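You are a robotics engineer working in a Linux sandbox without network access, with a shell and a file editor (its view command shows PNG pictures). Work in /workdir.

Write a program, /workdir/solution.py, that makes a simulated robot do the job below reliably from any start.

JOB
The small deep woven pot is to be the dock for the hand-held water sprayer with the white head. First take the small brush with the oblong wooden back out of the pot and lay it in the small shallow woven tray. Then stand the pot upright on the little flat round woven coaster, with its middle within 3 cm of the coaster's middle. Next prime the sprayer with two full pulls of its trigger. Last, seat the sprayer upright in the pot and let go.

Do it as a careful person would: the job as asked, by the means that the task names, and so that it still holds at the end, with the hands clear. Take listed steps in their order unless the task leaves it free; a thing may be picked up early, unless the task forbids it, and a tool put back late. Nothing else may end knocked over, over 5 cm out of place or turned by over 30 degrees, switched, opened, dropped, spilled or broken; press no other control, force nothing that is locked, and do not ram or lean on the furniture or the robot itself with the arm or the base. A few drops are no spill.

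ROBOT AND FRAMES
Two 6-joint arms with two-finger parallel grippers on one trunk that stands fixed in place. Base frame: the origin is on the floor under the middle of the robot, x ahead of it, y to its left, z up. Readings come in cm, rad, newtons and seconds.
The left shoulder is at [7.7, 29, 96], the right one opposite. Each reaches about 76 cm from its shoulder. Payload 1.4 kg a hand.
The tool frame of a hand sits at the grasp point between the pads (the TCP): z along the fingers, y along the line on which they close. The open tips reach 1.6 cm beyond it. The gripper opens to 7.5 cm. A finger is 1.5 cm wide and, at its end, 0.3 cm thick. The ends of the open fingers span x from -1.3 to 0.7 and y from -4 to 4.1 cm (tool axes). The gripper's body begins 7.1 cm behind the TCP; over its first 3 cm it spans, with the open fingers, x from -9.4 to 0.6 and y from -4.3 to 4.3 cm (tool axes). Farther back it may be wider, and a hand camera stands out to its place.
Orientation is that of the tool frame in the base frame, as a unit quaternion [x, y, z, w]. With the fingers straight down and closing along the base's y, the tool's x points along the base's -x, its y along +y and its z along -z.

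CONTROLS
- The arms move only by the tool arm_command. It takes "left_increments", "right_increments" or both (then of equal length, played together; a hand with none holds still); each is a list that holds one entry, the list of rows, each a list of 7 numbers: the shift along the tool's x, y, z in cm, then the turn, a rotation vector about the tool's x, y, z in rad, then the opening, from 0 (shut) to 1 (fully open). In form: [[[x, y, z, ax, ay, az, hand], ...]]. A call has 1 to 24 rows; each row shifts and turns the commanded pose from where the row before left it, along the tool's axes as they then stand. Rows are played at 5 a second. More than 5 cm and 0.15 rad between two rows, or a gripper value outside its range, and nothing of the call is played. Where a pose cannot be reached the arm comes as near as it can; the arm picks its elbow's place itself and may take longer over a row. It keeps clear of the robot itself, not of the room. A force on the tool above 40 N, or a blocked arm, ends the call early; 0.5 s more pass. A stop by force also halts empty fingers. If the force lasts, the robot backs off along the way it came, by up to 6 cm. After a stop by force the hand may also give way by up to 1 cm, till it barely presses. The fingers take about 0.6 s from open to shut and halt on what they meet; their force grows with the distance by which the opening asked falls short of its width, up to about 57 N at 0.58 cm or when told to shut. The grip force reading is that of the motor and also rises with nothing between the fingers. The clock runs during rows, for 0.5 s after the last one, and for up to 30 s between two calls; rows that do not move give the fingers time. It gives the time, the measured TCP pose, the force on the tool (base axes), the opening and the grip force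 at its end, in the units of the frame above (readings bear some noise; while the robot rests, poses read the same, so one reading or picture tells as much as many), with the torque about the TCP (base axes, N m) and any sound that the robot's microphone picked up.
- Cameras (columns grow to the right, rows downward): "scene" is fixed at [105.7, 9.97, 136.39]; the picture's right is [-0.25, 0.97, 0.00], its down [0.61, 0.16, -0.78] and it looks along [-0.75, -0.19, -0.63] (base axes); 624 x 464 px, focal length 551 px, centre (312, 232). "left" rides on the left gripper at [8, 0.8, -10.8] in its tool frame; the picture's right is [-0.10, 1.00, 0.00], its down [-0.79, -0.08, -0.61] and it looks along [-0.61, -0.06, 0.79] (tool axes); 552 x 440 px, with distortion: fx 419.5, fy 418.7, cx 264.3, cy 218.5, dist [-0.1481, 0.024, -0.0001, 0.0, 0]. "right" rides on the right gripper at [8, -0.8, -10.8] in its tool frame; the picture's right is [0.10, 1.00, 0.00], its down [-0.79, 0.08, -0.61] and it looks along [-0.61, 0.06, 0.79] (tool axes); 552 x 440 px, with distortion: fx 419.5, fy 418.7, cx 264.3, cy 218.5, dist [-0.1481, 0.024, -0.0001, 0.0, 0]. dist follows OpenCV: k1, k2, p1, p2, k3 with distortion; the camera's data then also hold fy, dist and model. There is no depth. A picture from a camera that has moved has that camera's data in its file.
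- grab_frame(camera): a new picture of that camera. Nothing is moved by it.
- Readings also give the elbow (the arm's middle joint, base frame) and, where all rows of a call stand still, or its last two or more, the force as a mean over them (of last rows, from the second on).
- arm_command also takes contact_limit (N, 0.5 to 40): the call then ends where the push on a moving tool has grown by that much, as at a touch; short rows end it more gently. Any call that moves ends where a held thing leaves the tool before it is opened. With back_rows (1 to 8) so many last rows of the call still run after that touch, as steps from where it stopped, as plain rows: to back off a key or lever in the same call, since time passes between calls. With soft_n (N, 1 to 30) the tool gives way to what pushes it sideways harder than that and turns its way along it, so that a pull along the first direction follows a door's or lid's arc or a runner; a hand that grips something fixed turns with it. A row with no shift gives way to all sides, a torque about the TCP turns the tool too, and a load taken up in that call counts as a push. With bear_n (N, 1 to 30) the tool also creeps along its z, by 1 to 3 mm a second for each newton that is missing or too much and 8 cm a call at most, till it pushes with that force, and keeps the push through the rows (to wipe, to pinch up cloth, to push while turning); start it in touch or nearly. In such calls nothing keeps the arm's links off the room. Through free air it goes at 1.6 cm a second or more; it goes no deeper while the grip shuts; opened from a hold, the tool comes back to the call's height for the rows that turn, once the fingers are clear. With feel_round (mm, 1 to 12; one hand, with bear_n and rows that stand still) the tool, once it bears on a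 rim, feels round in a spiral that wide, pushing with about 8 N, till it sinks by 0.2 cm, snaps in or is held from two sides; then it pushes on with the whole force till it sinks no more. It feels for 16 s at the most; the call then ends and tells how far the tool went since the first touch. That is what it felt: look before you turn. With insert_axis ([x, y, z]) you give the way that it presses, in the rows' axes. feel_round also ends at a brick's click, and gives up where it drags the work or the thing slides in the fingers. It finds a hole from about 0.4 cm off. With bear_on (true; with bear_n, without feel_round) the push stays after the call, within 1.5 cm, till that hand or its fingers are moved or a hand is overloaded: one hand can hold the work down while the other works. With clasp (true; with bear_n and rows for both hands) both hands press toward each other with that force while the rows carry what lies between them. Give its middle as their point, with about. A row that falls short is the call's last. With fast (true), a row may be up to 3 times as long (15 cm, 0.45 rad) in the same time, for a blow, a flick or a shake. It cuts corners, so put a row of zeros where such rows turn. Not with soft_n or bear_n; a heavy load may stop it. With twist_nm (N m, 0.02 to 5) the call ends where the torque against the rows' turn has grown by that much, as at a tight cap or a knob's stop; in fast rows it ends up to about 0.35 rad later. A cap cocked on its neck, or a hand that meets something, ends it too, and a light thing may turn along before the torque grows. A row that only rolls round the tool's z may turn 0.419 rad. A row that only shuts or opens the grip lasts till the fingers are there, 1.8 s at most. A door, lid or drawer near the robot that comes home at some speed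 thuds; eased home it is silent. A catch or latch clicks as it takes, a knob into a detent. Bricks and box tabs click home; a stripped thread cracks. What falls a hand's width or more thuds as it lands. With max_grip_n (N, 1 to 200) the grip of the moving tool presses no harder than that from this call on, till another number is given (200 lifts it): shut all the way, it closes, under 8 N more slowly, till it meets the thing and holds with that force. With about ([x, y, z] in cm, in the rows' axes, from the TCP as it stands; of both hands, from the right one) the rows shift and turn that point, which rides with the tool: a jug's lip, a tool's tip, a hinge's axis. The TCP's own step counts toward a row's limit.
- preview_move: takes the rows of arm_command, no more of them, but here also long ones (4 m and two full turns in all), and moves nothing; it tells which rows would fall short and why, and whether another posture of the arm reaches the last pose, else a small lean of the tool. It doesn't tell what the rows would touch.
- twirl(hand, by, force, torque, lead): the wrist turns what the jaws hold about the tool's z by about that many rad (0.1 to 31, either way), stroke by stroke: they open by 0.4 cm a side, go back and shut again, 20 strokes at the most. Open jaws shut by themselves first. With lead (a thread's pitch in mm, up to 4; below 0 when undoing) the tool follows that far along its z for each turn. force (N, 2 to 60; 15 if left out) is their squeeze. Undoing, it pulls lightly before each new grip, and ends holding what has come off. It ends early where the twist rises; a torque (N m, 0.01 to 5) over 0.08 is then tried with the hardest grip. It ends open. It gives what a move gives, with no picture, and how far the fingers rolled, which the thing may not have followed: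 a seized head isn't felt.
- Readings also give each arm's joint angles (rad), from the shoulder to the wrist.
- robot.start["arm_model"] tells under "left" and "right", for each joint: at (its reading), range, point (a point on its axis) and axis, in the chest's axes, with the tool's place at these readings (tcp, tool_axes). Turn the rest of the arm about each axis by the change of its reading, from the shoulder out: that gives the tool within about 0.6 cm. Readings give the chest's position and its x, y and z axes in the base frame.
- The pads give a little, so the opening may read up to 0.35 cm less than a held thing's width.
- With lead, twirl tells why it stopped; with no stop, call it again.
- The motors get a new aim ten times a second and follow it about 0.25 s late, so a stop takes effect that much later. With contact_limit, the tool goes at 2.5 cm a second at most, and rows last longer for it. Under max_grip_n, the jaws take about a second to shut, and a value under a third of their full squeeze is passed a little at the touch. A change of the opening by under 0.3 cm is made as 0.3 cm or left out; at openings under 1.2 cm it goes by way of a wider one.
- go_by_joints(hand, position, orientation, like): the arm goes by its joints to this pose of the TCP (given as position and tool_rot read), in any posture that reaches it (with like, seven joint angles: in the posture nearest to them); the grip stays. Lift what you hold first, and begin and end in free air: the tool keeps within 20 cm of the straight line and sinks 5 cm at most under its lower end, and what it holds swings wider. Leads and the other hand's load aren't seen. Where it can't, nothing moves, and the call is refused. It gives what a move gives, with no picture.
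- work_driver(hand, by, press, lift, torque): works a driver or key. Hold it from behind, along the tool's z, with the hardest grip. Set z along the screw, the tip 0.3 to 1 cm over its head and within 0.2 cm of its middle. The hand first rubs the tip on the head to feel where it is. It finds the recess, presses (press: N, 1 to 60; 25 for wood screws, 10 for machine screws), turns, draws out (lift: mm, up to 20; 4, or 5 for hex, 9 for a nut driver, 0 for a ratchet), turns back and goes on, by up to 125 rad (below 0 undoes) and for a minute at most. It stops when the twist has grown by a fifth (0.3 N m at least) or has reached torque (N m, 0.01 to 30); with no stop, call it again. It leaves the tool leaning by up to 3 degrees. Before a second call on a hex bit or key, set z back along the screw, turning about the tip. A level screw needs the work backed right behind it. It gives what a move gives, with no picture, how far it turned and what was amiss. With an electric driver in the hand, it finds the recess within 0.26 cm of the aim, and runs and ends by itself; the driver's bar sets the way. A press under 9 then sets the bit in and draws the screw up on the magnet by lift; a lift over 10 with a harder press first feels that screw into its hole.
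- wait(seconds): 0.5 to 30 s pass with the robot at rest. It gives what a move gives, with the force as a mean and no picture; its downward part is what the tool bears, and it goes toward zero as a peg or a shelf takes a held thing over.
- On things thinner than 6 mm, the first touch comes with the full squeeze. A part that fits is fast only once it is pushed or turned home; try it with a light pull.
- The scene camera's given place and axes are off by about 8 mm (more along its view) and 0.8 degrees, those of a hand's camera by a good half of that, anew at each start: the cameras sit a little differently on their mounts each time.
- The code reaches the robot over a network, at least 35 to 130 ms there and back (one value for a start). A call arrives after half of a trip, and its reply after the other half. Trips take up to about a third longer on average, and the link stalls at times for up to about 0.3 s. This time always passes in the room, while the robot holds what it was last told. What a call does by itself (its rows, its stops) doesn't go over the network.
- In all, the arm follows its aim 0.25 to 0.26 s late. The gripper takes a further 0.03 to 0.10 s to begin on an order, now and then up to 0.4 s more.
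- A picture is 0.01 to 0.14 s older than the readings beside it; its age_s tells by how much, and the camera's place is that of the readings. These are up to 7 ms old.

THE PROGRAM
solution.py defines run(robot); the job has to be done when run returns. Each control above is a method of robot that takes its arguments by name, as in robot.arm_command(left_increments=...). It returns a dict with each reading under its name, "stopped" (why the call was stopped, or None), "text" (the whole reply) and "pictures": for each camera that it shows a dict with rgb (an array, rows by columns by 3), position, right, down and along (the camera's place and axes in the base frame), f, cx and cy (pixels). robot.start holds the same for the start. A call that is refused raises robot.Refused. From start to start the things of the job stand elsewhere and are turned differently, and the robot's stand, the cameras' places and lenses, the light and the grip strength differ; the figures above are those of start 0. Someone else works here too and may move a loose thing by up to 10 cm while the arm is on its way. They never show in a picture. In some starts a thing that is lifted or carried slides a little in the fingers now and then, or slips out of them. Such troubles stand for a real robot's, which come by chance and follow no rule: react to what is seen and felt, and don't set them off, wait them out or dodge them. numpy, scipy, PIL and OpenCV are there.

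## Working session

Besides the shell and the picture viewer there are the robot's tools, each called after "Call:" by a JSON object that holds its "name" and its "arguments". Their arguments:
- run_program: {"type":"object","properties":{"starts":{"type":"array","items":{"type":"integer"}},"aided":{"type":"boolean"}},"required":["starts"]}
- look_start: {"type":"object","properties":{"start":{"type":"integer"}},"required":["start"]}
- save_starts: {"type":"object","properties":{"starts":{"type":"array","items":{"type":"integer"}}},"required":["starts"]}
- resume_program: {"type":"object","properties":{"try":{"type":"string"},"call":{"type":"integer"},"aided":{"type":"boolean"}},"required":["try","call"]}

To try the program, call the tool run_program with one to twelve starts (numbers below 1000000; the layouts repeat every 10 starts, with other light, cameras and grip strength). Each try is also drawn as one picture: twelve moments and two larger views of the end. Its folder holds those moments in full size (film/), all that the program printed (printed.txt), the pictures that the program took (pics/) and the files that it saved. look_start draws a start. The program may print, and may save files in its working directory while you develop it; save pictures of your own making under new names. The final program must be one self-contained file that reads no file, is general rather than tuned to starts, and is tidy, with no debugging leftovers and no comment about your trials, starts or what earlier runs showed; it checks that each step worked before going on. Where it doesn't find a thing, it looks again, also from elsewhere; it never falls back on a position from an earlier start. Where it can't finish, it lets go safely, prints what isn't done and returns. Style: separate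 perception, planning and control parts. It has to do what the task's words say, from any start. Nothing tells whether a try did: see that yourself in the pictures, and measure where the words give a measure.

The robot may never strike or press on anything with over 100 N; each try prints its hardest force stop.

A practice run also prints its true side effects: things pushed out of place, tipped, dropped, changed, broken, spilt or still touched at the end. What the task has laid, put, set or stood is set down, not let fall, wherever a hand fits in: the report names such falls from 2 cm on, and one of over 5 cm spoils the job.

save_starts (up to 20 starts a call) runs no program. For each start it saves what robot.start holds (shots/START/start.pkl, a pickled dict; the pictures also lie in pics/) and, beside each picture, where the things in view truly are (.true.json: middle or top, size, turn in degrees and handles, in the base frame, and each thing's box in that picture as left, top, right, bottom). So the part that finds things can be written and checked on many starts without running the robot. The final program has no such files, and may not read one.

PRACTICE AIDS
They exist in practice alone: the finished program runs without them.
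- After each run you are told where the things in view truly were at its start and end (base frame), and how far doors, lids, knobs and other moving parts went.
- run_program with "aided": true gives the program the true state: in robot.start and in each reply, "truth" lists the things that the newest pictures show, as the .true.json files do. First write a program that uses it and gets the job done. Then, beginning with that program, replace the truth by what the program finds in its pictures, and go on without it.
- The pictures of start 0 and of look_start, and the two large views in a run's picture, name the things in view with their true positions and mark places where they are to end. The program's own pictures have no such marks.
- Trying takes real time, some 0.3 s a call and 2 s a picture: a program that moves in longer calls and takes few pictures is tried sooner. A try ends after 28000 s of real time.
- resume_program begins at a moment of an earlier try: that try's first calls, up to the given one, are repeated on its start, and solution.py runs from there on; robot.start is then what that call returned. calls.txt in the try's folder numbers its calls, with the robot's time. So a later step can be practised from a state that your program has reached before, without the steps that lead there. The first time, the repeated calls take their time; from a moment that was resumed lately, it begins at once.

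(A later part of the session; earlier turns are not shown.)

View /workdir/runs/010_start119/film.png

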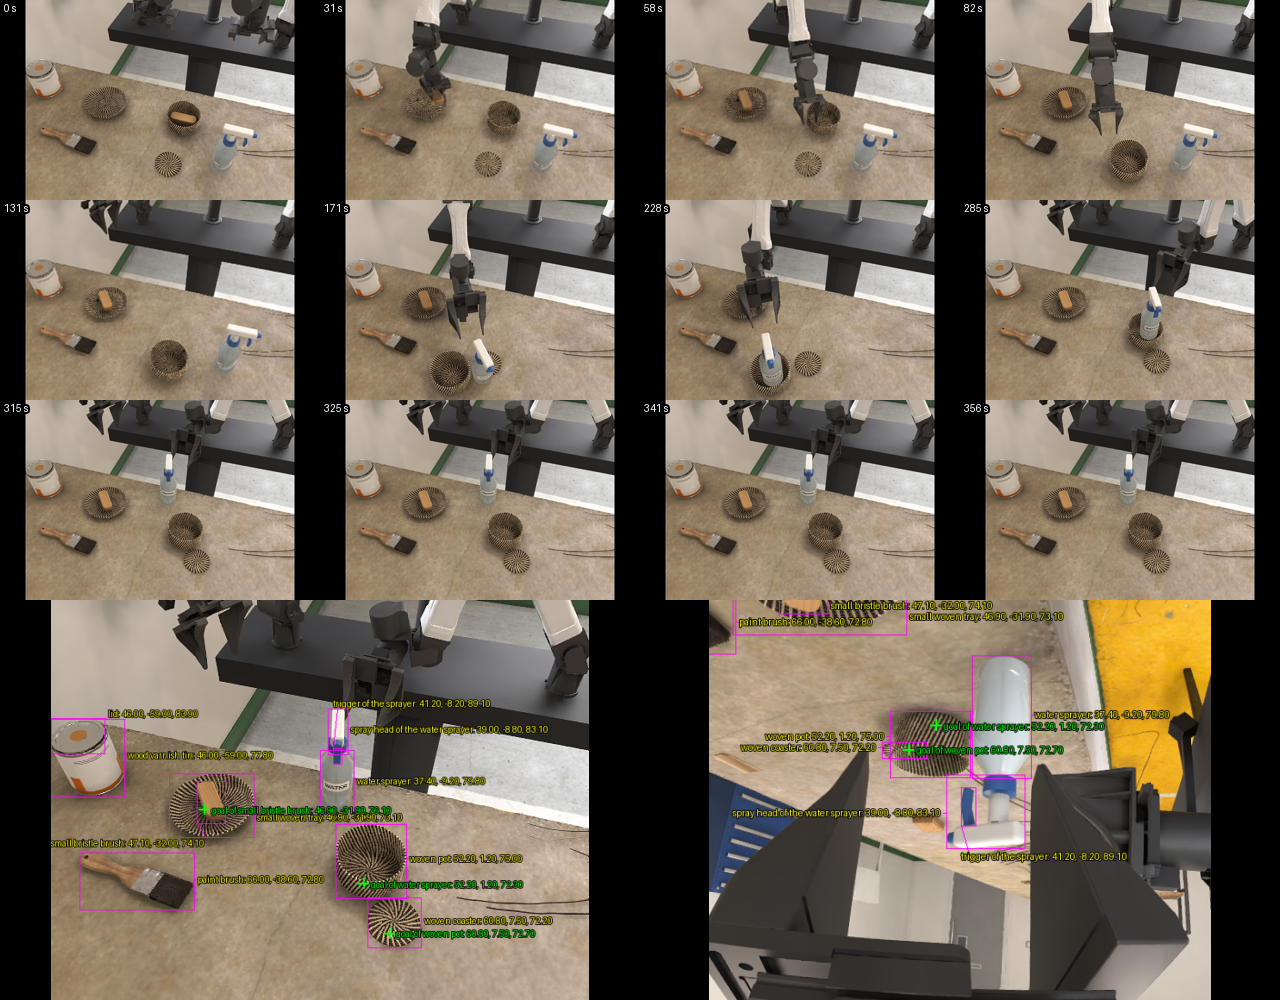

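```bash
cd /workdir/dev; wc -l src/*.py; cat src/a_base.py
```

```text
  166 src/a_base.py
  218 src/b_picture.py
  329 src/d_world.py
   76 src/e_kin.py
  236 src/f_plan.py
  366 src/g_control.py
 1391 total
"""Dock a water sprayer in a woven pot.

The brush goes from the pot into the tray, the pot onto the coaster; the sprayer is primed
with two pulls of its trigger and then seated in the pot.

Parts: geometry and shapes, perception (Picture, World), planning (Kinematics, Planner),
control (Hands) and the job itself (Job). Lengths are in cm, angles in rad.
"""
import contextlib
import itertools
from collections import namedtuple

import cv2
import numpy as np
from numpy.linalg import inv
from scipy.spatial import ConvexHull
from scipy.spatial.transform import Rotation

HANDS = ("left", "right")
UP = np.array([0.0, 0.0, 1.0])
TABLE_Z = 72.0
DEG = np.pi / 180


class Setback(Exception):
    """A step did not work out as planned."""


# ======================================================================================
# Geometry and shapes
# ======================================================================================

def pose(position=(0, 0, 0), rotation=np.eye(3)):
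    """4 x 4 transforms; the arguments may hold many."""
    position, rotation = np.asarray(position, float), np.asarray(rotation, float)
    result = np.zeros(np.broadcast_shapes(position.shape[:-1], rotation.shape[:-2]) + (4, 4))
    result[..., :3, :3], result[..., :3, 3], result[..., 3, 3] = rotation, position, 1
    return result


def turn(axis, angle):
    """Rotation matrices about the axis "x", "y" or "z"."""
    i, j = {"x": (1, 2), "y": (2, 0), "z": (0, 1)}[axis]
    result = np.broadcast_to(np.eye(3), np.shape(angle) + (3, 3)).copy()
    result[..., i, i] = result[..., j, j] = np.cos(angle)
    result[..., j, i], result[..., i, j] = np.sin(angle), -np.sin(angle)
    return result


def rotation_of(vector):
    return Rotation.from_rotvec(vector).as_matrix()


def vector_of(rotation):
    return Rotation.from_matrix(rotation).as_rotvec()


def nudge(six):
    """The transform of a shift (first three) and a rotation vector (last three)."""
    return pose(six[..., :3], rotation_of(six[..., 3:]))


def six_of(transform):
    return np.concatenate([transform[..., :3, 3], vector_of(transform[..., :3, :3])], -1)


def apply(transform, points):
    return points @ np.swapaxes(transform[..., :3, :3], -1, -2) + transform[..., None, :3, 3]


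def shifted(transform, shift):
    return pose(shift) @ transform


def yaw_of(transform):
    return np.arctan2(transform[1, 0], transform[0, 0])


def lean_of(transform):
    return np.arccos(transform[..., 2, 2].clip(-1, 1))


def wrapped(angle, period=2 * np.pi):
    return (angle + period / 2) % period - period / 2


def gap(a, b):
    """Level distance between the origins of two transforms."""
    return np.linalg.norm((a - b)[..., :2, 3], axis=-1)


def way_length(a, b, per_rad):
    """How far apart two poses are; a turn counts so many cm to the rad."""
    step = six_of(inv(a) @ b)
    return np.maximum(np.linalg.norm(step[..., :3], axis=-1), per_rad * np.linalg.norm(step[..., 3:], axis=-1))


def other_hand(hand):
    return HANDS[hand == "left"]


def lathe(*profile, sides=32):
    """Points of a round solid, from (radius, height) pairs."""
    a = np.linspace(0, 2 * np.pi, sides, endpoint=False)
    return np.array([(r * c, r * s, z) for r, z in profile for c, s in zip(np.cos(a), np.sin(a))])


def box(xs, ys, zs):
    return np.array(list(itertools.product(xs, ys, zs)), float)


def slab(profile, half_width):
    """Points of a flat solid, from its outline in x and z."""
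    return np.array([(x, y, z) for x, z in profile for y in (-half_width, half_width)])


# A thing is a list of convex parts; its origin lies in the middle of its foot, and its x runs
# along the brush's back or the sprayer's nozzle. The cue tells how a part shows in a picture.
Part = namedtuple("Part", "cue points")
POT_RADIUS, POT_HEIGHT = 6.1, 5.9
SHAPES = {
    "tray": [Part("weave", lathe((6.8, 0.0), (7.8, 0.8), (8.25, 2.1)))],
    "pot": [Part("weave", lathe((4.9, 0.0), (5.7, 1.0), (6.05, 2.6), (POT_RADIUS, 5.8)))],
    "coaster": [Part("weave", lathe((4.6, 0.2)))],
    "brush": [Part("wood", np.vstack([box((-4.0, 4.0), (-1.8, 1.8), (2.7, 3.1)),
                                      box((-4.7, 4.7), (-1.0, 1.0), (2.7, 3.1)),
                                      box((-4.2, 4.2), (-1.4, 1.4), (3.4,))])),
              Part(None, box((-4.3, 4.3), (-1.5, 1.5), (0.0, 2.1)))],
    "sprayer": [Part("blue", lathe((1.8, 14.3), (1.8, 16.0), sides=20)),
                Part("blue", slab([(3.15, 19.3), (3.95, 19.3), (4.65, 16.6), (3.87, 16.6)], 0.65)),
                Part("blue", slab([(3.87, 16.6), (4.65, 16.6), (4.45, 14.55), (3.85, 14.55)], 0.65)),
                Part("blue", lathe((0.75, 5.1), (0.65, 6.2), sides=12)[:, [2, 1, 0]] + 20.3 * UP),
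                Part(None, box((-2.8, 5.1), (-1.1, 1.1), (19.25, 21.4))),
                Part(None, lathe((1.1, 16.0), (1.1, 19.3), sides=12)),
                Part(None, lathe((3.2, 0.0), (3.2, 11.2), (1.55, 14.3), sides=16))],
}
POINTS = {name: np.vstack([part.points for part in parts]) for name, parts in SHAPES.items()}
ROUND = ("tray", "pot", "coaster")
RESTS_ON = {"brush": ("pot", "tray"), "pot": ("coaster",), "sprayer": ("pot",)}
WEIGHT = {"brush": 0.3, "pot": 0.6, "sprayer": 2.9}     # N
FLOOR = 0.38        # height of the coaster's top and of the pot's and the tray's floor
FULL_OPENING = 7.5


# The things as bodies to keep clear of: upright tubes (x, inner and outer radius, bottom, top).
BODIES = {"tray": [(0, 7.0, 8.3, 0, 2.2)], "pot": [(0, 5.55, 6.15, 0, POT_HEIGHT)], "coaster": [(0, -9, 4.6, 0, FLOOR)],
          "brush": [(x, -9, 1.9, 0, 3.4) for x in (-3, 0, 3)],
          "sprayer": [(0, -9, 3.2, 0, 13), (0, -9, 1.8, 13, 19.2), (4, -9, 0.8, 14.5, 19.2),
                      *[(x, -9, 1.3, 19.2, 21.4) for x in (-1.7, 0.5, 2.8, 5)]]}


def clearance(points, name, place, solid=False):
    """Distance of points from a thing; as a solid, a pot is taken to be full to its rim."""
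    x, inner, outer, bottom, top = np.array(BODIES[name]).T
    local = apply(inv(place), points)
    radius = np.hypot(local[..., :1] - x, local[..., 1:2])
    aside = radius - outer if solid else np.maximum(radius - outer, inner - radius)
    above = np.maximum(local[..., 2:] - top, bottom - local[..., 2:])
    return (np.hypot(aside.clip(0), above.clip(0)) + np.maximum(aside, above).clip(None, 0)).min(-1)


def finger(side, opening, whole=False):
    """One finger in the tool frame: its slim end, or all of it."""
    cuts = [(1.6, -0.6, 0.6, 0.2), (-0.6, -2.2, 0.62, 0.55)] + whole * [(-7.1, -7.5, 0.7, 2.7)]
    return np.vstack([box((top, bottom), (side * opening / 2, side * (opening / 2 + thick)), (z,))
                      for z, top, bottom, thick in cuts])
```

```bash
cd /workdir/dev; cat src/g_control.py
```

```text
# ======================================================================================
# Control
# ======================================================================================

class Hands:
    """Moves the arms. Goals are true poses; the hands' errors are taken off here.

    The joints are soft, so every call starts from the measured posture, and the command has to be
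    ahead of that: by the play that friction leaves each joint, and by the sag under a load.
    """

    ROW_TURN = 0.12
    PLAY = DEG * np.array([0.2, 0.62, 0.45, 0.42, 0.32, 0.3])       # the shoulder's at a reach of 50 cm
    STIFFNESS = np.array([8000, 8000, 8000, 1000, 1000, 1000])      # N cm per rad

    def __init__(self, robot, world):
        self.robot, self.world = robot, world
        self.asked = dict.fromkeys(HANDS, 1.0)
        self.sag, self.play = dict.fromkeys(HANDS, np.zeros(6)), dict.fromkeys(HANDS, np.zeros(6))
        self.heard = ""

    def command(self, hand):
        """The pose that the hand is told to hold."""
        return self.world.arms[hand].tool(self.world.posture[hand] + self.sag[hand] + self.play[hand])

    def send(self, hand, commands, play, **options):
        """Plays one row for each of these commanded poses; tells whether all were in reach."""
        world = self.world
        rows = [[*six_of(inv(last) @ command).tolist(), self.asked[hand]]
                for last, command in itertools.pairwise([self.command(hand), *commands])]
        reply = self.robot.arm_command(**{hand + "_increments": [rows]}, **options)
        world.take_readings(reply)
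        self.heard, short = str(reply.get("heard", "")), "out of reach" in reply["text"]
        self.play[hand] = np.zeros(6) if reply["stopped"] else play
        if hand not in world.held or reply["stopped"]:
            self.sag[hand] = np.zeros(6)
        elif not short:
            self.sag[hand] = world.arms[hand].posture(commands[-1])[0] - world.posture[hand] - play
        if reply["stopped"]:
            raise Setback(f"the {hand} arm was {reply['stopped']}")
        return not short

    def divided(self, start, ends, step):
        """Poses along straight lines through the ends, at most a row apart."""
        poses = []
        for end in ends:
            count = int(way_length(start, end, step / self.ROW_TURN) / step) + 1
            spin = vector_of(start[:3, :3].T @ end[:3, :3])
            poses += [pose((start + share * (end - start))[:3, 3], start[:3, :3] @ rotation_of(share * spin))
                      for share in np.arange(1, count + 1) / count]
            start = end
        return poses

    def advance(self, hand, reads, step, weight=0.0):
        """One call through these poses as they are to be read, taking up the play and a new weight."""
        arm, last, play, commands = self.world.arms[hand], self.world.posture[hand], self.play[hand], []
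        levers = (arm.tool(last + 1e-4 * np.eye(6)) - arm.tool(last))[:, 2, 3] / 1e-4
        sag = self.sag[hand] + weight * levers / self.STIFFNESS
        for read in reads:
            posture = arm.posture(read)[0]
            most = self.PLAY * (1, gap(read, pose(arm.base)) / 50, 1, 1, 1, 1)
            play, last = np.clip(play + 4 * (posture - last), -most, most), posture
            commands.append(arm.tool(posture + sag + play))
        return self.send(hand, self.divided(self.command(hand), commands, step)[:24], play)

    def follow(self, hand, tools, step, per_call=18):
        """Goes through these poses by at most this many cm a row; tells whether all were in reach."""
        way = self.divided(self.world.read[hand], self.world.as_read(hand, np.array(tools)), step)
        return all(self.advance(hand, way[i:i + per_call], 1.1 * step) for i in range(0, len(way), per_call))

    def miss(self, hand, tool, height_counts=1.0):
        now = self.world.tool(hand)
        return way_length(now, shifted(tool, (1 - height_counts) * (now - tool)[2, 3] * UP), 12)

    def settle(self, hand, tool, within, step=1.5, tries=3, height_counts=0.6):
        """Goes to a pose, and makes up for what the soft joints leave undone."""
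        for _ in range(tries):
            if self.miss(hand, tool, height_counts) > within:
                self.follow(hand, [tool], step)

    def set_opening(self, hand, opening, rows=2, force=200):
        """Opens or shuts the fingers, and gives the opening that they come to."""
        self.asked[hand] = float(opening / FULL_OPENING)
        self.send(hand, rows * [self.command(hand)], self.play[hand], max_grip_n=force)
        return self.world.opening[hand]

    def take_weight(self, hand, weight):
        """Lifts a load clear of the ground, so that the hand stays level while the weight comes on it."""
        start = self.world.read[hand]
        self.advance(hand, [shifted(start, height * UP) for height in (0.7, 1.6, 2.5)], 1.3, weight)

    def touch_down(self, hand, depth):
        """Lowers the load until it stands, and lets the ground take its weight over."""
        lowest = self.world.tool(hand)[2, 3] - depth
        for _ in range(int(depth / 0.4) + 1):
            before = self.world.tool(hand)
            self.follow(hand, [shifted(before, -0.7 * UP)], 0.4)
            if not lowest < self.world.tool(hand)[2, 3] < before[2, 3] - 0.2:
                break
        self.send(hand, self.divided(self.command(hand), [self.world.read[hand]], 0.8)[:24], np.zeros(6))


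class Skills:
    """Looking, taking and putting down, each with its own checks."""

    SWEEP = ((55, 0), (42, -22), (42, 22), (68, -22), (68, 22))

    def __init__(self, robot):
        self.robot, self.world = robot, World(robot.start)
        self.eyes, self.planner = Eyes(robot, self.world), Planner(self.world)
        self.hands = Hands(robot, self.world)
        self.exits = {}         # for a hand that is among the things: its way out
        self.grip = None        # of the thing that is held
        self.origin = None      # where that was taken from

    # ---- looking ----

    def go(self, hand, tool):
        if not any(self.hands.follow(hand, self.planner.transit(hand, tool), 4.0) for _ in range(3)):
            raise Setback(f"the {hand} arm falls short")

    def watch(self, hand, point):
        tool = self.planner.rest(hand, point)
        if self.hands.miss(hand, tool) > 3:
            self.go(hand, tool)

    def find(self, *names):
        """Makes sure that these things have just been seen, if need be from other places."""
        world, idle = self.world, [hand for hand in HANDS if hand not in self.exits]
        seen = self.eyes.look("scene", *(HANDS if world.lost & set(names) else ()))
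        missing = [name for name in names if not seen[name]]
        near = [world.place(name)[:3, 3] for name in missing if name in world.anchor]
        for count, spot in enumerate(near + [np.array([x, y, TABLE_Z]) for x, y in self.SWEEP]):
            if not missing:
                return
            for name in missing * (count == len(near)):
                world.lose(name)
            for hand in idle:
                self.watch(hand, spot)
            seen = self.eyes.look("scene", *HANDS)
            missing = [name for name in missing if not seen[name]]
        if missing:
            raise Setback("can't find the " + " or the ".join(missing))

    # ---- taking ----

    def reach(self, hand, name, grip, within):
        """Brings the open fingers round a thing; the hand's own camera has to see it on the way."""
        world, hands, planned = self.world, self.hands, self.world.place(name)

        def aim(distance):
            return world.place(name) @ shifted(grip.tool, distance * grip.way)

        self.watch(other_hand(hand), planned[:3, 3])
        self.go(hand, aim(STAND_OFF))
        hands.set_opening(hand, grip.opening)
        self.exits[hand] = [aim(STAND_OFF)]
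        views = 0
        for distance in (STAND_OFF, 5.5, 3.2):
            hands.settle(hand, aim(distance), 0.5, tries=2)
            seen = distance < STAND_OFF and hand in self.eyes.look(hand)[name]
            seen = seen or hand in self.eyes.look("scene", hand)[name]
            views += seen
            if way_length(planned, world.place(name), 12) > 4:
                raise Setback(f"the {name} is not where it was")
            if not seen and (views < 2 if distance < 5 else distance < STAND_OFF and not views):
                raise Setback(f"the {hand} camera does not show the {name}")
        hands.settle(hand, aim(3.2), within)
        hands.settle(hand, aim(0), within, step=0.8)
        self.exits[hand] = [aim(STAND_OFF / 2), aim(STAND_OFF)]
        if hands.miss(hand, aim(0), 0.6) > within + 0.7:
            raise Setback(f"the fingers do not get round the {name}")

    def leave(self, hand):
        if hand in self.exits:
            self.hands.follow(hand, self.exits.pop(hand), 1.0, per_call=3)

    def holds(self, hand):
        return self.grip.widths[0] < self.world.opening[hand] < self.grip.widths[1]

    def pick(self, hand, name, grip):
        world = self.world
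        self.planner.failed.append((hand, world.place(name) @ grip.tool))
        self.reach(hand, name, grip, 0.4)
        hold = grip.held.copy()
        hold[2, 3] = (inv(world.place(name)) @ world.tool(hand))[2, 3]
        self.grip, self.origin = grip._replace(held=hold), world.place(name)
        self.hands.set_opening(hand, 0)
        if not self.holds(hand):
            self.hands.set_opening(hand, grip.opening, rows=4)
            world.expect(name, world.place(name))
            raise Setback(f"the fingers missed the {name}")
        self.planner.failed.pop()
        world.take(hand, name, hold)
        self.hands.take_weight(hand, WEIGHT[name])

    # ---- putting down ----

    def put(self, hand, goals_now):
        """Carries the load over the best of its goals, looks where that is now, and sets it down."""
        world, hands, name = self.world, self.hands, self.world.held[hand]
        for _ in range(4):
            goals = goals_now()
            cost, goal = self.planner.best_goal(hand, name, self.grip, goals)
            if np.isinf(cost):
                raise Setback(f"the {name} can't be put down there")
            way = self.planner.carry(hand, goal)
            hands.follow(hand, way, 1.8, per_call=5)
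            if not self.holds(hand):
                raise Setback(f"the {name} has slipped")
            self.eyes.look("scene", hand, other_hand(hand))
            shift = (goals_now()[0][0] - goals[0][0])[:3, 3]
            if np.linalg.norm(shift) < 1.5:
                break
        else:
            raise Setback(f"the place for the {name} keeps moving")
        tool = shifted(goal, shift) @ inv(world.place(name)) @ world.tool(hand)
        hands.settle(hand, shifted(tool, (way[-1] - tool)[2, 3] * UP), 0.4, height_counts=0.2)
        if gap(tool, world.tool(hand)) > 1.5:
            raise Setback(f"the {name} does not get over its place")
        hands.follow(hand, [shifted(tool, 1.2 * UP)], 1.0)
        hands.follow(hand, [shifted(tool, 0.5 * UP)], 0.8)
        hands.touch_down(hand, 2.5)
        self.release(hand)

    def release(self, hand):
        way = self.world.place(self.world.held[hand])[:3, :3] @ self.grip.way
        self.world.release(hand)
        self.exits[hand] = [shifted(self.world.tool(hand), STAND_OFF * way)]
        self.hands.set_opening(hand, self.grip.opening, rows=4)
        self.leave(hand)

    def set_aside(self, hand):
        """Frees a hand after a setback: what it still holds is put down, where it came from if possible."""
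        world, name = self.world, self.world.held[hand]
        back = self.origin[None], np.zeros(1)
        for goals in (back, self.planner.parking(name)):
            if self.holds(hand) and hand in world.held:
                with self.tolerance(f"Putting the {name} aside"):
                    self.put(hand, lambda: goals)
        if hand in world.held:
            if self.holds(hand):
                self.hands.touch_down(hand, world.place(name)[2, 3] - TABLE_Z + 1)
            world.lose(name)
            self.release(hand)

    @contextlib.contextmanager
    def tolerance(self, doing):
        try:
            yield
        except (Setback, self.robot.Refused) as trouble:
            print(f"{doing}: {trouble}")

    def let_go(self):
        """Empties the hands and draws them back."""
        for hand in HANDS:
            with self.tolerance("Letting go"):
                if hand in self.world.held:
                    self.set_aside(hand)
                self.leave(hand)

    def withdraw(self):
        for hand in HANDS:
            with self.tolerance("Withdrawing"):
                self.watch(hand, self.planner.MIDDLE)


# ======================================================================================
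# The job
# ======================================================================================

class Job(Skills):
    """Does whichever step is the first that the pictures do not show as done."""

    ROUNDS = 18
    PULL = 22       # N on the trigger
    ON_TARGET = {"brush": 3.8, "pot": 2.4, "sprayer": 2.5}      # cm from the base's middle

    def __init__(self, robot):
        super().__init__(robot)
        self.pulls = 0

    def run(self):
        for cameras in (["scene"], HANDS):
            self.eyes.study([Picture(camera, self.robot.start["pictures"][camera]) for camera in cameras])
        for _ in range(self.ROUNDS):
            text, step = (self.steps_left() or [("check the result", self.check)])[0]
            with self.tolerance(f"Trying to {text}"):
                if step() and not self.steps_left():
                    print("The job is done.")
                    return
            self.let_go()
        self.withdraw()
        print("Not done: " + "; ".join([text for text, _ in self.steps_left()] or ["check the result"]))

    def rests(self, name, base):
        world = self.world
        return (not world.lost & {name, base} and lean_of(world.place(name)) < 10 * DEG
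                and gap(world.place(name), world.place(base)) < self.ON_TARGET[name])

    def steps_left(self):
        steps = [(self.rests("brush", "tray"), "lay the brush in the tray", lambda: self.bring("brush", "tray")),
                 (self.rests("pot", "coaster"), "stand the pot on the coaster", lambda: self.bring("pot", "coaster")),
                 (self.pulls >= 2, "prime the sprayer", self.prime),
                 (self.rests("sprayer", "pot"), "seat the sprayer in the pot", lambda: self.bring("sprayer", "pot"))]
        return [(text, step) for done, text, step in steps if not done]

    def check(self):
        """Takes a last look with the hands clear."""
        self.withdraw()
        self.find("tray", "brush", "pot", "sprayer")
        return True

    def move(self, name, goals_now):
        """Takes a thing to one of its goals; tells whether a hand can do that."""
        choice = self.planner.transfer(name, goals_now())
        if choice:
            self.pick(choice.hand, name, choice.grip)
            self.put(choice.hand, goals_now)
            self.eyes.look(choice.hand)
            self.find(name)
        return bool(choice)

    def park(self, name):
        goals = self.planner.parking(name)
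        if not self.move(name, lambda: goals):
            raise Setback(f"no hand can take the {name}")

    def bring(self, name, base):
        world = self.world
        covered = base == "coaster" and not world.lost & {name, base} and world.base_of(name) == base
        self.find(name, *[base] * (not covered))
        if self.rests(name, base):
            return
        if name == "pot" and "sprayer" in world.anchor and world.base_of("sprayer") == "pot":
            self.park("sprayer")
        elif not self.move(name, lambda: self.planner.goals(name, base)):
            self.park(name)

    def prime(self):
        world = self.world
        self.find("sprayer")
        choices = self.planner.choices("sprayer", GRIPS["trigger"])
        if not choices:
            return self.park("sprayer")
        _, hand, grip = choices[0]
        self.planner.failed.append((hand, world.place("sprayer") @ grip.tool))
        self.reach(hand, "sprayer", grip, 0.25)
        while self.pulls < 2:
            width = self.hands.set_opening(hand, 0, rows=8, force=self.PULL)
            pulled = "click" in self.hands.heard and grip.widths[0] < width < grip.widths[1]
            self.pulls += pulled
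            self.hands.set_opening(hand, FULL_OPENING, rows=8)
            # A pull walks the sprayer toward its nozzle; the fingers follow, to leave it standing free.
            world.expect("sprayer", world.place("sprayer") @ pose((0.45, 0, 0)))
            self.hands.follow(hand, [world.place("sprayer") @ grip.tool], 0.8)
            self.exits[hand] = [world.place("sprayer") @ shifted(grip.tool, STAND_OFF * grip.way)]
            if not pulled:
                raise Setback("the trigger was not pulled all the way")
        self.planner.failed.pop()


def run(robot):
    Job(robot).run()
```

```bash
cd /workdir/dev; cat src/d_world.py
```

```text
class World:
    """Where the things and the hands truly are: one Kalman filter over all pictures.

    Beside the things' poses it keeps the errors of the scene camera, of each hand camera's mount,
    of each arm's joint readings, and a rest of each hand's error that drifts as the arm moves.
    """

    SPREAD = {"scene": [0.9, 0.9, 1.4] + 3 * [0.8 * DEG], "mount": 3 * [0.45] + 3 * [0.45 * DEG],
              "joints": DEG * np.array([1.5, 2.5, 3.5, 5.0, 2.5, 3.5]), "drift": 3 * [0.35] + 3 * [0.7 * DEG],
              "upright": [1, 1, 0.03, 0.004, 0.004, 0.15], "tumbled": [1, 1, 0.3, 0.08, 0.08, 0.15],
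              "held": [0.4, 0.15, 0.4, 0.03, 0.07, 0.04]}

    def __init__(self, start):
        keys = [("scene", None), *itertools.product(("mount", "joints", "drift"), HANDS), *SHAPES]
        self.slot = {key: np.arange(6 * i, 6 * i + 6) for i, key in enumerate(keys)}
        self.numbers = np.zeros(6 * len(keys))
        self.covariance = np.diag(np.concatenate([self.SPREAD.get(key[0], np.zeros(6)) for key in keys]) ** 2)
        self.arms = {h: Kinematics(start["arm_model"][h], np.array(start["chest position"])) for h in HANDS}
        self.anchor, self.held, self.read, self.opening, self.posture, self.mount = {}, {}, {}, {}, {}, {}
        self.lost, self.fallen = set(SHAPES), set()
        self.take_readings(start)
        for hand in HANDS:
            self.mount[hand] = inv(self.read[hand]) @ Picture(hand, start["pictures"][hand]).given_pose
            # The joints' errors turn the hand, but before the shoulder they hardly shift the fingertips.
            posture = self.arms[hand].posture(pose(self.arms[hand].base + (28, 0, -8), aimed(0, 0.25)))[0]
            slope = self.slope(lambda numbers: self.hand_error(hand, posture, numbers))
            self.update(slope, Match(np.diag([5.0, 5, 5, 0, 0, 0]), np.zeros(6), 0, 0), np.zeros((6, 6)))

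    # ---- the filter ----

    def slope(self, pose_of):
        """How a pose that is a function of the numbers changes with each of them."""
        return six_of(inv(pose_of(self.numbers)) @ pose_of(self.numbers + 1e-5 * np.eye(len(self.numbers)))).T / 1e-5

    def update(self, slope, match, bias):
        """Takes in a measurement with this covariance of its bias, unless it is too far off."""
        spread = np.eye(6) + match.matrix @ (slope @ self.covariance @ slope.T + bias)
        if match.vector @ np.linalg.solve(spread @ match.matrix + 1e-6 * np.eye(6), match.vector) > 25:
            return False
        gain = self.covariance @ slope.T @ inv(spread)
        self.numbers = self.numbers + gain @ match.vector
        covariance = self.covariance - gain @ match.matrix @ slope @ self.covariance
        self.covariance = (covariance + covariance.T) / 2
        return True

    def loosen(self, key, spread, keep=1.0):
        """Keeps this share of what is known about one slot, and adds this much doubt."""
        slot = self.slot[key]
        self.numbers[slot] *= keep
        self.covariance[slot] *= keep
        self.covariance[:, slot] *= keep
        self.covariance[slot, slot] += np.square(spread) * (1, 1, 1, 1, 1, key not in ROUND or key in self.held.values())

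    def own(self, key, numbers):
        return (self.numbers if numbers is None else numbers)[..., self.slot[key]]

    def snapshot(self):
        return self.numbers.copy(), self.covariance.copy(), dict(self.anchor)

    def restore(self, snapshot):
        self.numbers, self.covariance, self.anchor = snapshot

    # ---- the robot ----

    def take_readings(self, reply):
        for hand in HANDS:
            self.read[hand] = pose(reply[hand + "_position"], Rotation.from_quat(reply[hand + "_tool_rot"]).as_matrix())
            self.opening[hand] = reply[hand + "_opening"]
            posture = self.arms[hand].posture(self.read[hand])[0]
            change = np.linalg.norm(posture - self.posture.get(hand, posture))
            keep = np.exp(-change / 1.5 - min(change, 0.03))
            self.posture[hand] = posture
            self.loosen(("drift", hand), np.sqrt(1 - keep ** 2) * np.array(self.SPREAD["drift"]), keep)

    def hand_error(self, hand, posture, numbers=None):
        """Takes the tool frame as it is read in this posture to the true one."""
        arm = self.arms[hand]
        return (inv(arm.tool(posture)) @ arm.tool(posture + self.own(("joints", hand), numbers))
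                @ nudge(self.own(("drift", hand), numbers)))

    def tool(self, hand, numbers=None):
        return self.read[hand] @ self.hand_error(hand, self.posture[hand], numbers)

    def as_read(self, hand, tools):
        """What the readings are with the hand truly at these poses."""
        posture = self.arms[hand].posture(tools)[0] - self.own(("joints", hand), None)
        return tools @ inv(self.hand_error(hand, posture))

    def balls(self, hand, posture, opening):
        return self.arms[hand].balls(posture + self.own(("joints", hand), None), opening)

    def lens(self, hand, numbers=None):
        """The hand camera in the tool frame."""
        return self.mount[hand] @ nudge(self.own(("mount", hand), numbers))

    def eye(self, picture, numbers=None):
        if picture.camera == "scene":
            return picture.given_pose @ nudge(self.own(("scene", None), numbers))
        return self.tool(picture.camera, numbers) @ self.lens(picture.camera, numbers)

    # ---- the things ----

    def standing(self):
        """The things that have been found and are in no hand."""
        return [name for name in SHAPES if name in self.anchor and name not in self.held.values()]

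    def place(self, name, numbers=None):
        step = nudge(self.own(name, numbers))
        for hand, load in self.held.items():
            if load == name:
                return self.tool(hand, numbers) @ step @ self.anchor[name]
        return self.anchor[name] @ step

    def base_of(self, name):
        """The thing that this one stands in or on, if any."""
        bases = [base for base in RESTS_ON.get(name, ()) if base in self.standing()]
        return next((base for base in bases if gap(self.place(name), self.place(base)) < 6), None)

    def grounded(self, name, places):
        """These poses of a thing, raised or lowered until it rests on the table or on a base."""
        floor = TABLE_Z
        for base in set(RESTS_ON.get(name, ())) & set(self.standing()):
            floor = np.where(gap(places, self.place(base)) < 6, self.place(base)[2, 3] + FLOOR, floor)
        lowest = (places[..., 2, :3] @ POINTS[name].T).min(-1) + places[..., 2, 3]
        return shifted(places, (floor - lowest)[..., None] * UP)

    def expect(self, name, place, spread=1.0):
        """A thing rests about here, give or take so many cm."""
        upright = lean_of(place) < 10 * DEG
        if upright:
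            place = pose(place[:3, 3], turn("z", yaw_of(place)))
        self.anchor[name] = self.grounded(name, place)
        doubt = np.array(self.SPREAD["upright" if upright else "tumbled"])
        self.loosen(name, doubt * (spread, spread, 1, 1, 1, 1), keep=0.0)

    def take(self, hand, name, tool_in_thing):
        self.held[hand], self.anchor[name] = name, inv(tool_in_thing)
        self.loosen(name, self.SPREAD["held"], keep=0.0)
        self.fallen.discard(name)

    def lose(self, name):
        """It is no longer known where a thing is, or whether it is upright."""
        self.lost.add(name)
        self.fallen.add(name)

    def release(self, hand):
        name = self.held[hand]
        place = self.place(name)
        del self.held[hand]
        self.expect(name, pose(place[:3, 3], turn("z", yaw_of(place))))


class Eyes:
    """Takes pictures and brings the world up to date with them."""

    ORDER = ("sprayer", "tray", "pot", "coaster", "brush")
    AREA = ((24, 86), (-46, 46))
    # How a thing may come to rest when it has fallen, as turns from upright.
    TUMBLES = {"brush": [turn("y", angle * DEG) for angle in (18, 32, 46, 60)]}

    def __init__(self, robot, world):
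        self.robot, self.world = robot, world
        self.finger_views = dict.fromkeys(HANDS, 0)

    def look(self, *cameras):
        return self.study([Picture(c, self.robot.grab_frame(camera=c)["pictures"][c]) for c in cameras])

    def study(self, pictures):
        """Tells for each thing which cameras saw it. Lost things are sought anew, and so are things
        that are missing from their place, if the scene camera is there to have its say."""
        world, seen, missed = self.world, {name: set() for name in SHAPES}, set()
        names = [name for name in SHAPES if name not in world.lost]
        for name in world.held.values():
            world.loosen(name, 0.5 * np.array(world.SPREAD["held"]))
        for picture in pictures:
            camera = picture.camera
            if camera in HANDS and camera not in world.held and self.finger_views[camera] < 3:
                self.finger_views[camera] += self.see_fingers(picture)
            matches = {name: self.track(picture, name) for name in names}
            if camera in HANDS and not any(matches.values()) and any(seen[n] and matches[n] is False for n in names):
                world.loosen(("drift", camera), 3 * np.array(world.SPREAD["drift"]))
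                matches.update({name: self.track(picture, name) for name in names if seen[name]})
            for name, match in matches.items():
                if match:
                    seen[name].add(camera)
                elif match is False and name in world.standing() and pictures[0].camera == "scene":
                    missed.add(name)
        for name in self.ORDER:
            if name in world.lost or (name in missed and not seen[name]):
                seen[name] = self.relocate(pictures, name)
        return seen

    # ---- what a picture can show ----

    def hidden(self, picture, name):
        """Pixels in which the robot or another thing may hide this thing."""
        world, eye = self.world, self.world.eye(picture)
        to_camera, mask = inv(eye), np.zeros(picture.rgb.shape[:2], np.uint8)
        own = apply(world.place(name), SHAPES[name][0].points) if name in world.anchor else np.array([[999, 0, TABLE_Z]])
        distance = np.linalg.norm(own - eye[:3, 3], axis=1).max()
        for hand in HANDS:
            if hand == picture.camera:
                mask |= self.own_fingers(picture)
                continue
            centres, radii = world.balls(hand, world.posture[hand], world.opening[hand])
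            for centre, radius in zip(apply(to_camera, centres), radii):
                if 6 < centre[2] < distance + 3 and np.abs(centre[:2]).max() < centre[2]:
                    pixel = tuple(int(v) for v in picture.project(centre))
                    cv2.circle(mask, pixel, int((radius + 0.5) * picture.scale(centre)), 1, -1)
        for other in world.anchor.keys() - {name}:
            points, place = apply(world.place(other), POINTS[other]), to_camera @ world.place(other)
            alike = SHAPES[other][0].cue == SHAPES[name][0].cue
            before = (points[:, 2].max() > own[:, 2].min()
                      and gap(eye, world.place(other)) < np.linalg.norm((own - eye[:3, 3])[:, :2], axis=1).max() + 3)
            if (alike or before) and not (other == "coaster" and name in world.anchor and world.base_of(name) == other):
                cover = picture.cover([apply(place, part.points) for part in SHAPES[other]])
                if (name, other) == ("brush", "pot"):
                    cover &= 1 - picture.cover([apply(place, lathe((POT_RADIUS - 0.5, POT_HEIGHT)))])
                mask |= cv2.dilate(cover, disc(0.8 * picture.scale(place[:3, 3])))
        return mask

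    def own_fingers(self, picture):
        solids = [finger(side, self.world.opening[picture.camera], whole=True) for side in (-1, 1)]
        solids.append(box((-9.4, 0.8), (-7, 7), (-7.0, -7.6)))
        return cv2.dilate(picture.cover([apply(inv(self.world.lens(picture.camera)), s) for s in solids]), disc(9))

    def sighting(self, picture, name):
        world = self.world
        near = world.place(name) if name in world.anchor else pose((*np.mean(self.AREA, 1), TABLE_Z))
        return Sighting(picture, SHAPES[name], self.hidden(picture, name), inv(world.eye(picture)) @ near)

    # ---- following what is known ----

    def measure(self, sighting, place_of, least_share, bias):
        """Fits a shape near its believed pose and, if it matches, takes that into the filter."""
        world = self.world
        slope = world.slope(lambda numbers: place_of(numbers) @ pose(sighting.middle))
        bias = np.diag(np.square(bias * np.array([1, 1, 0.7, 0.15, 0.15, 0.15])))
        match = sighting.fit(place_of(world.numbers), slope @ world.covariance @ slope.T + bias)
        return bool(match and match.count >= 14 and match.share >= least_share and world.update(slope, match, bias)) and match

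    def see_fingers(self, picture):
        """Finds how a camera sits on its mount, from the ends of the open fingers."""
        def place_of(numbers):
            return inv(self.world.lens(picture.camera, numbers))

        parts = [Part("dark", finger(side, self.world.opening[picture.camera])) for side in (-1, 1)]
        parts.append(Part(None, box((-3, 1), (-6, 6), (-0.45, -0.7))))
        return bool(self.measure(Sighting(picture, parts, 0, place_of(None)), place_of, 0.75, 0.02))

    def track(self, picture, name):
        """A match if the picture shows a thing where it is believed, False if not; None if it can't tell."""
        def place_of(numbers):
            return inv(self.world.eye(picture, numbers)) @ self.world.place(name, numbers)

        place, sighting = place_of(None), self.sighting(picture, name)
        _, shown = sighting.score(place)
        if shown < 0.2:
            return None
        self.world.loosen(name, 0.05 * np.array(self.world.SPREAD["upright"]))
        return self.measure(sighting, place_of, 0.6, 0.05 + 2 / sighting.scale(place)) or (False if shown > 0.4 else None)

    # ---- finding what is not ----

    def misfit(self, name, places):
        """By how many cm a brush in these poses would be in a wall, or lean on nothing."""
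        if name != "brush":
            return 0
        core = apply(places, box(np.linspace(-3.1, 3.1, 7), (0,), (1.7,)))
        room = np.min([clearance(core, other, self.world.place(other)).min(-1)
                       for other in self.world.standing() if other != name], axis=0) - 1.7
        return (np.where(lean_of(places) > 10 * DEG, np.abs(room), -room) - 0.35).clip(0, 3)

    def search(self, views, name, attitude):
        """The score and the pose with which a thing in this attitude matches some pictures best."""
        def best(places, count, test, checked=False):
            score = sum(test(sighting, to_camera @ places) for sighting, to_camera in views)
            score = score - checked * 0.3 * self.misfit(name, places)
            order = np.argsort(-score, kind="stable")[:count]
            return places[order], score[order[0]]

        def contrast(sighting, places, parts=None):
            return next(sighting.score(places, parts))

        world, upright, step = self.world, lean_of(attitude) < DEG, 1.0 if name in ROUND else 0.6
        anywhere = name in world.lost and name != "brush" and upright
        radius = 4 if name == "brush" and name not in world.fallen else 14
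        spans = self.AREA if anywhere else [(c - radius, c + radius) for c in world.place(name)[:2, 3]]
        spots = np.stack(np.meshgrid(*(np.arange(a, b, step) for a, b in spans), 0), -1).reshape(-1, 3)
        resting = pose(-(attitude @ views[0][0].middle) * (1, 1, 0), attitude)
        places, _ = best(world.grounded(name, pose(spots) @ resting), 200 if name == "brush" else 3000, Sighting.fill)
        if name == "sprayer":
            places, _ = best(places, 80, lambda *view: contrast(*view, parts=1))
        if name not in ROUND:
            spins = pose(rotation=turn("z", np.arange(0, 360, 10) * DEG))
            places = (places[:, None] @ inv(resting) @ spins @ resting).reshape(-1, 4, 4)
        doubt = step * np.array([0.6, 0.6, 0, 0, 0.15 * (not upright), 0.1 * (name not in ROUND)])
        for share in (1, 0.5):
            places, _ = best(places, 10, contrast, checked=True)
            places = views[0][0].stepped(places[:, None], share * doubt * SCATTER[::12])
            places = world.grounded(name, places.reshape(-1, 4, 4))
        places, score = best(places, 1, contrast, checked=True)
        return score * (1 if upright else 0.93), places[0]

    def relocate(self, pictures, name):
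        """Seeks a thing anew. One picture has to show it clearly, and most must agree."""
        world = self.world
        if name == "brush" and name not in world.anchor:
            if "pot" in world.lost:
                return set()
            world.expect(name, world.place("pot"))
        before = world.snapshot()
        contents = {other: (world.place(other) - world.place(name))[:3, 3]
                    for other in world.standing() if world.base_of(other) == name}
        views = [(self.sighting(picture, name), inv(world.eye(picture))) for picture in pictures]
        attitudes = [np.eye(3)] + (name in world.fallen) * self.TUMBLES.get(name, [])
        world.expect(name, max((self.search(views, name, a) for a in attitudes), key=lambda found: found[0])[1], 3.0)
        matches = {picture.camera: self.track(picture, name) for picture in pictures}
        seen = {camera for camera, match in matches.items() if match}
        clear = any(matches[c].share > 0.72 and matches[c].count > 20 + 6 * len(views[0][0].parts) for c in seen)
        if not clear or sum(match is False for match in matches.values()) > len(seen):
            world.restore(before)
            return set()
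        world.lost.discard(name)
        for other, offset in contents.items():
            world.expect(other, pose(world.place(name)[:3, 3] + offset, world.place(other)[:3, :3]))
        return seen
```

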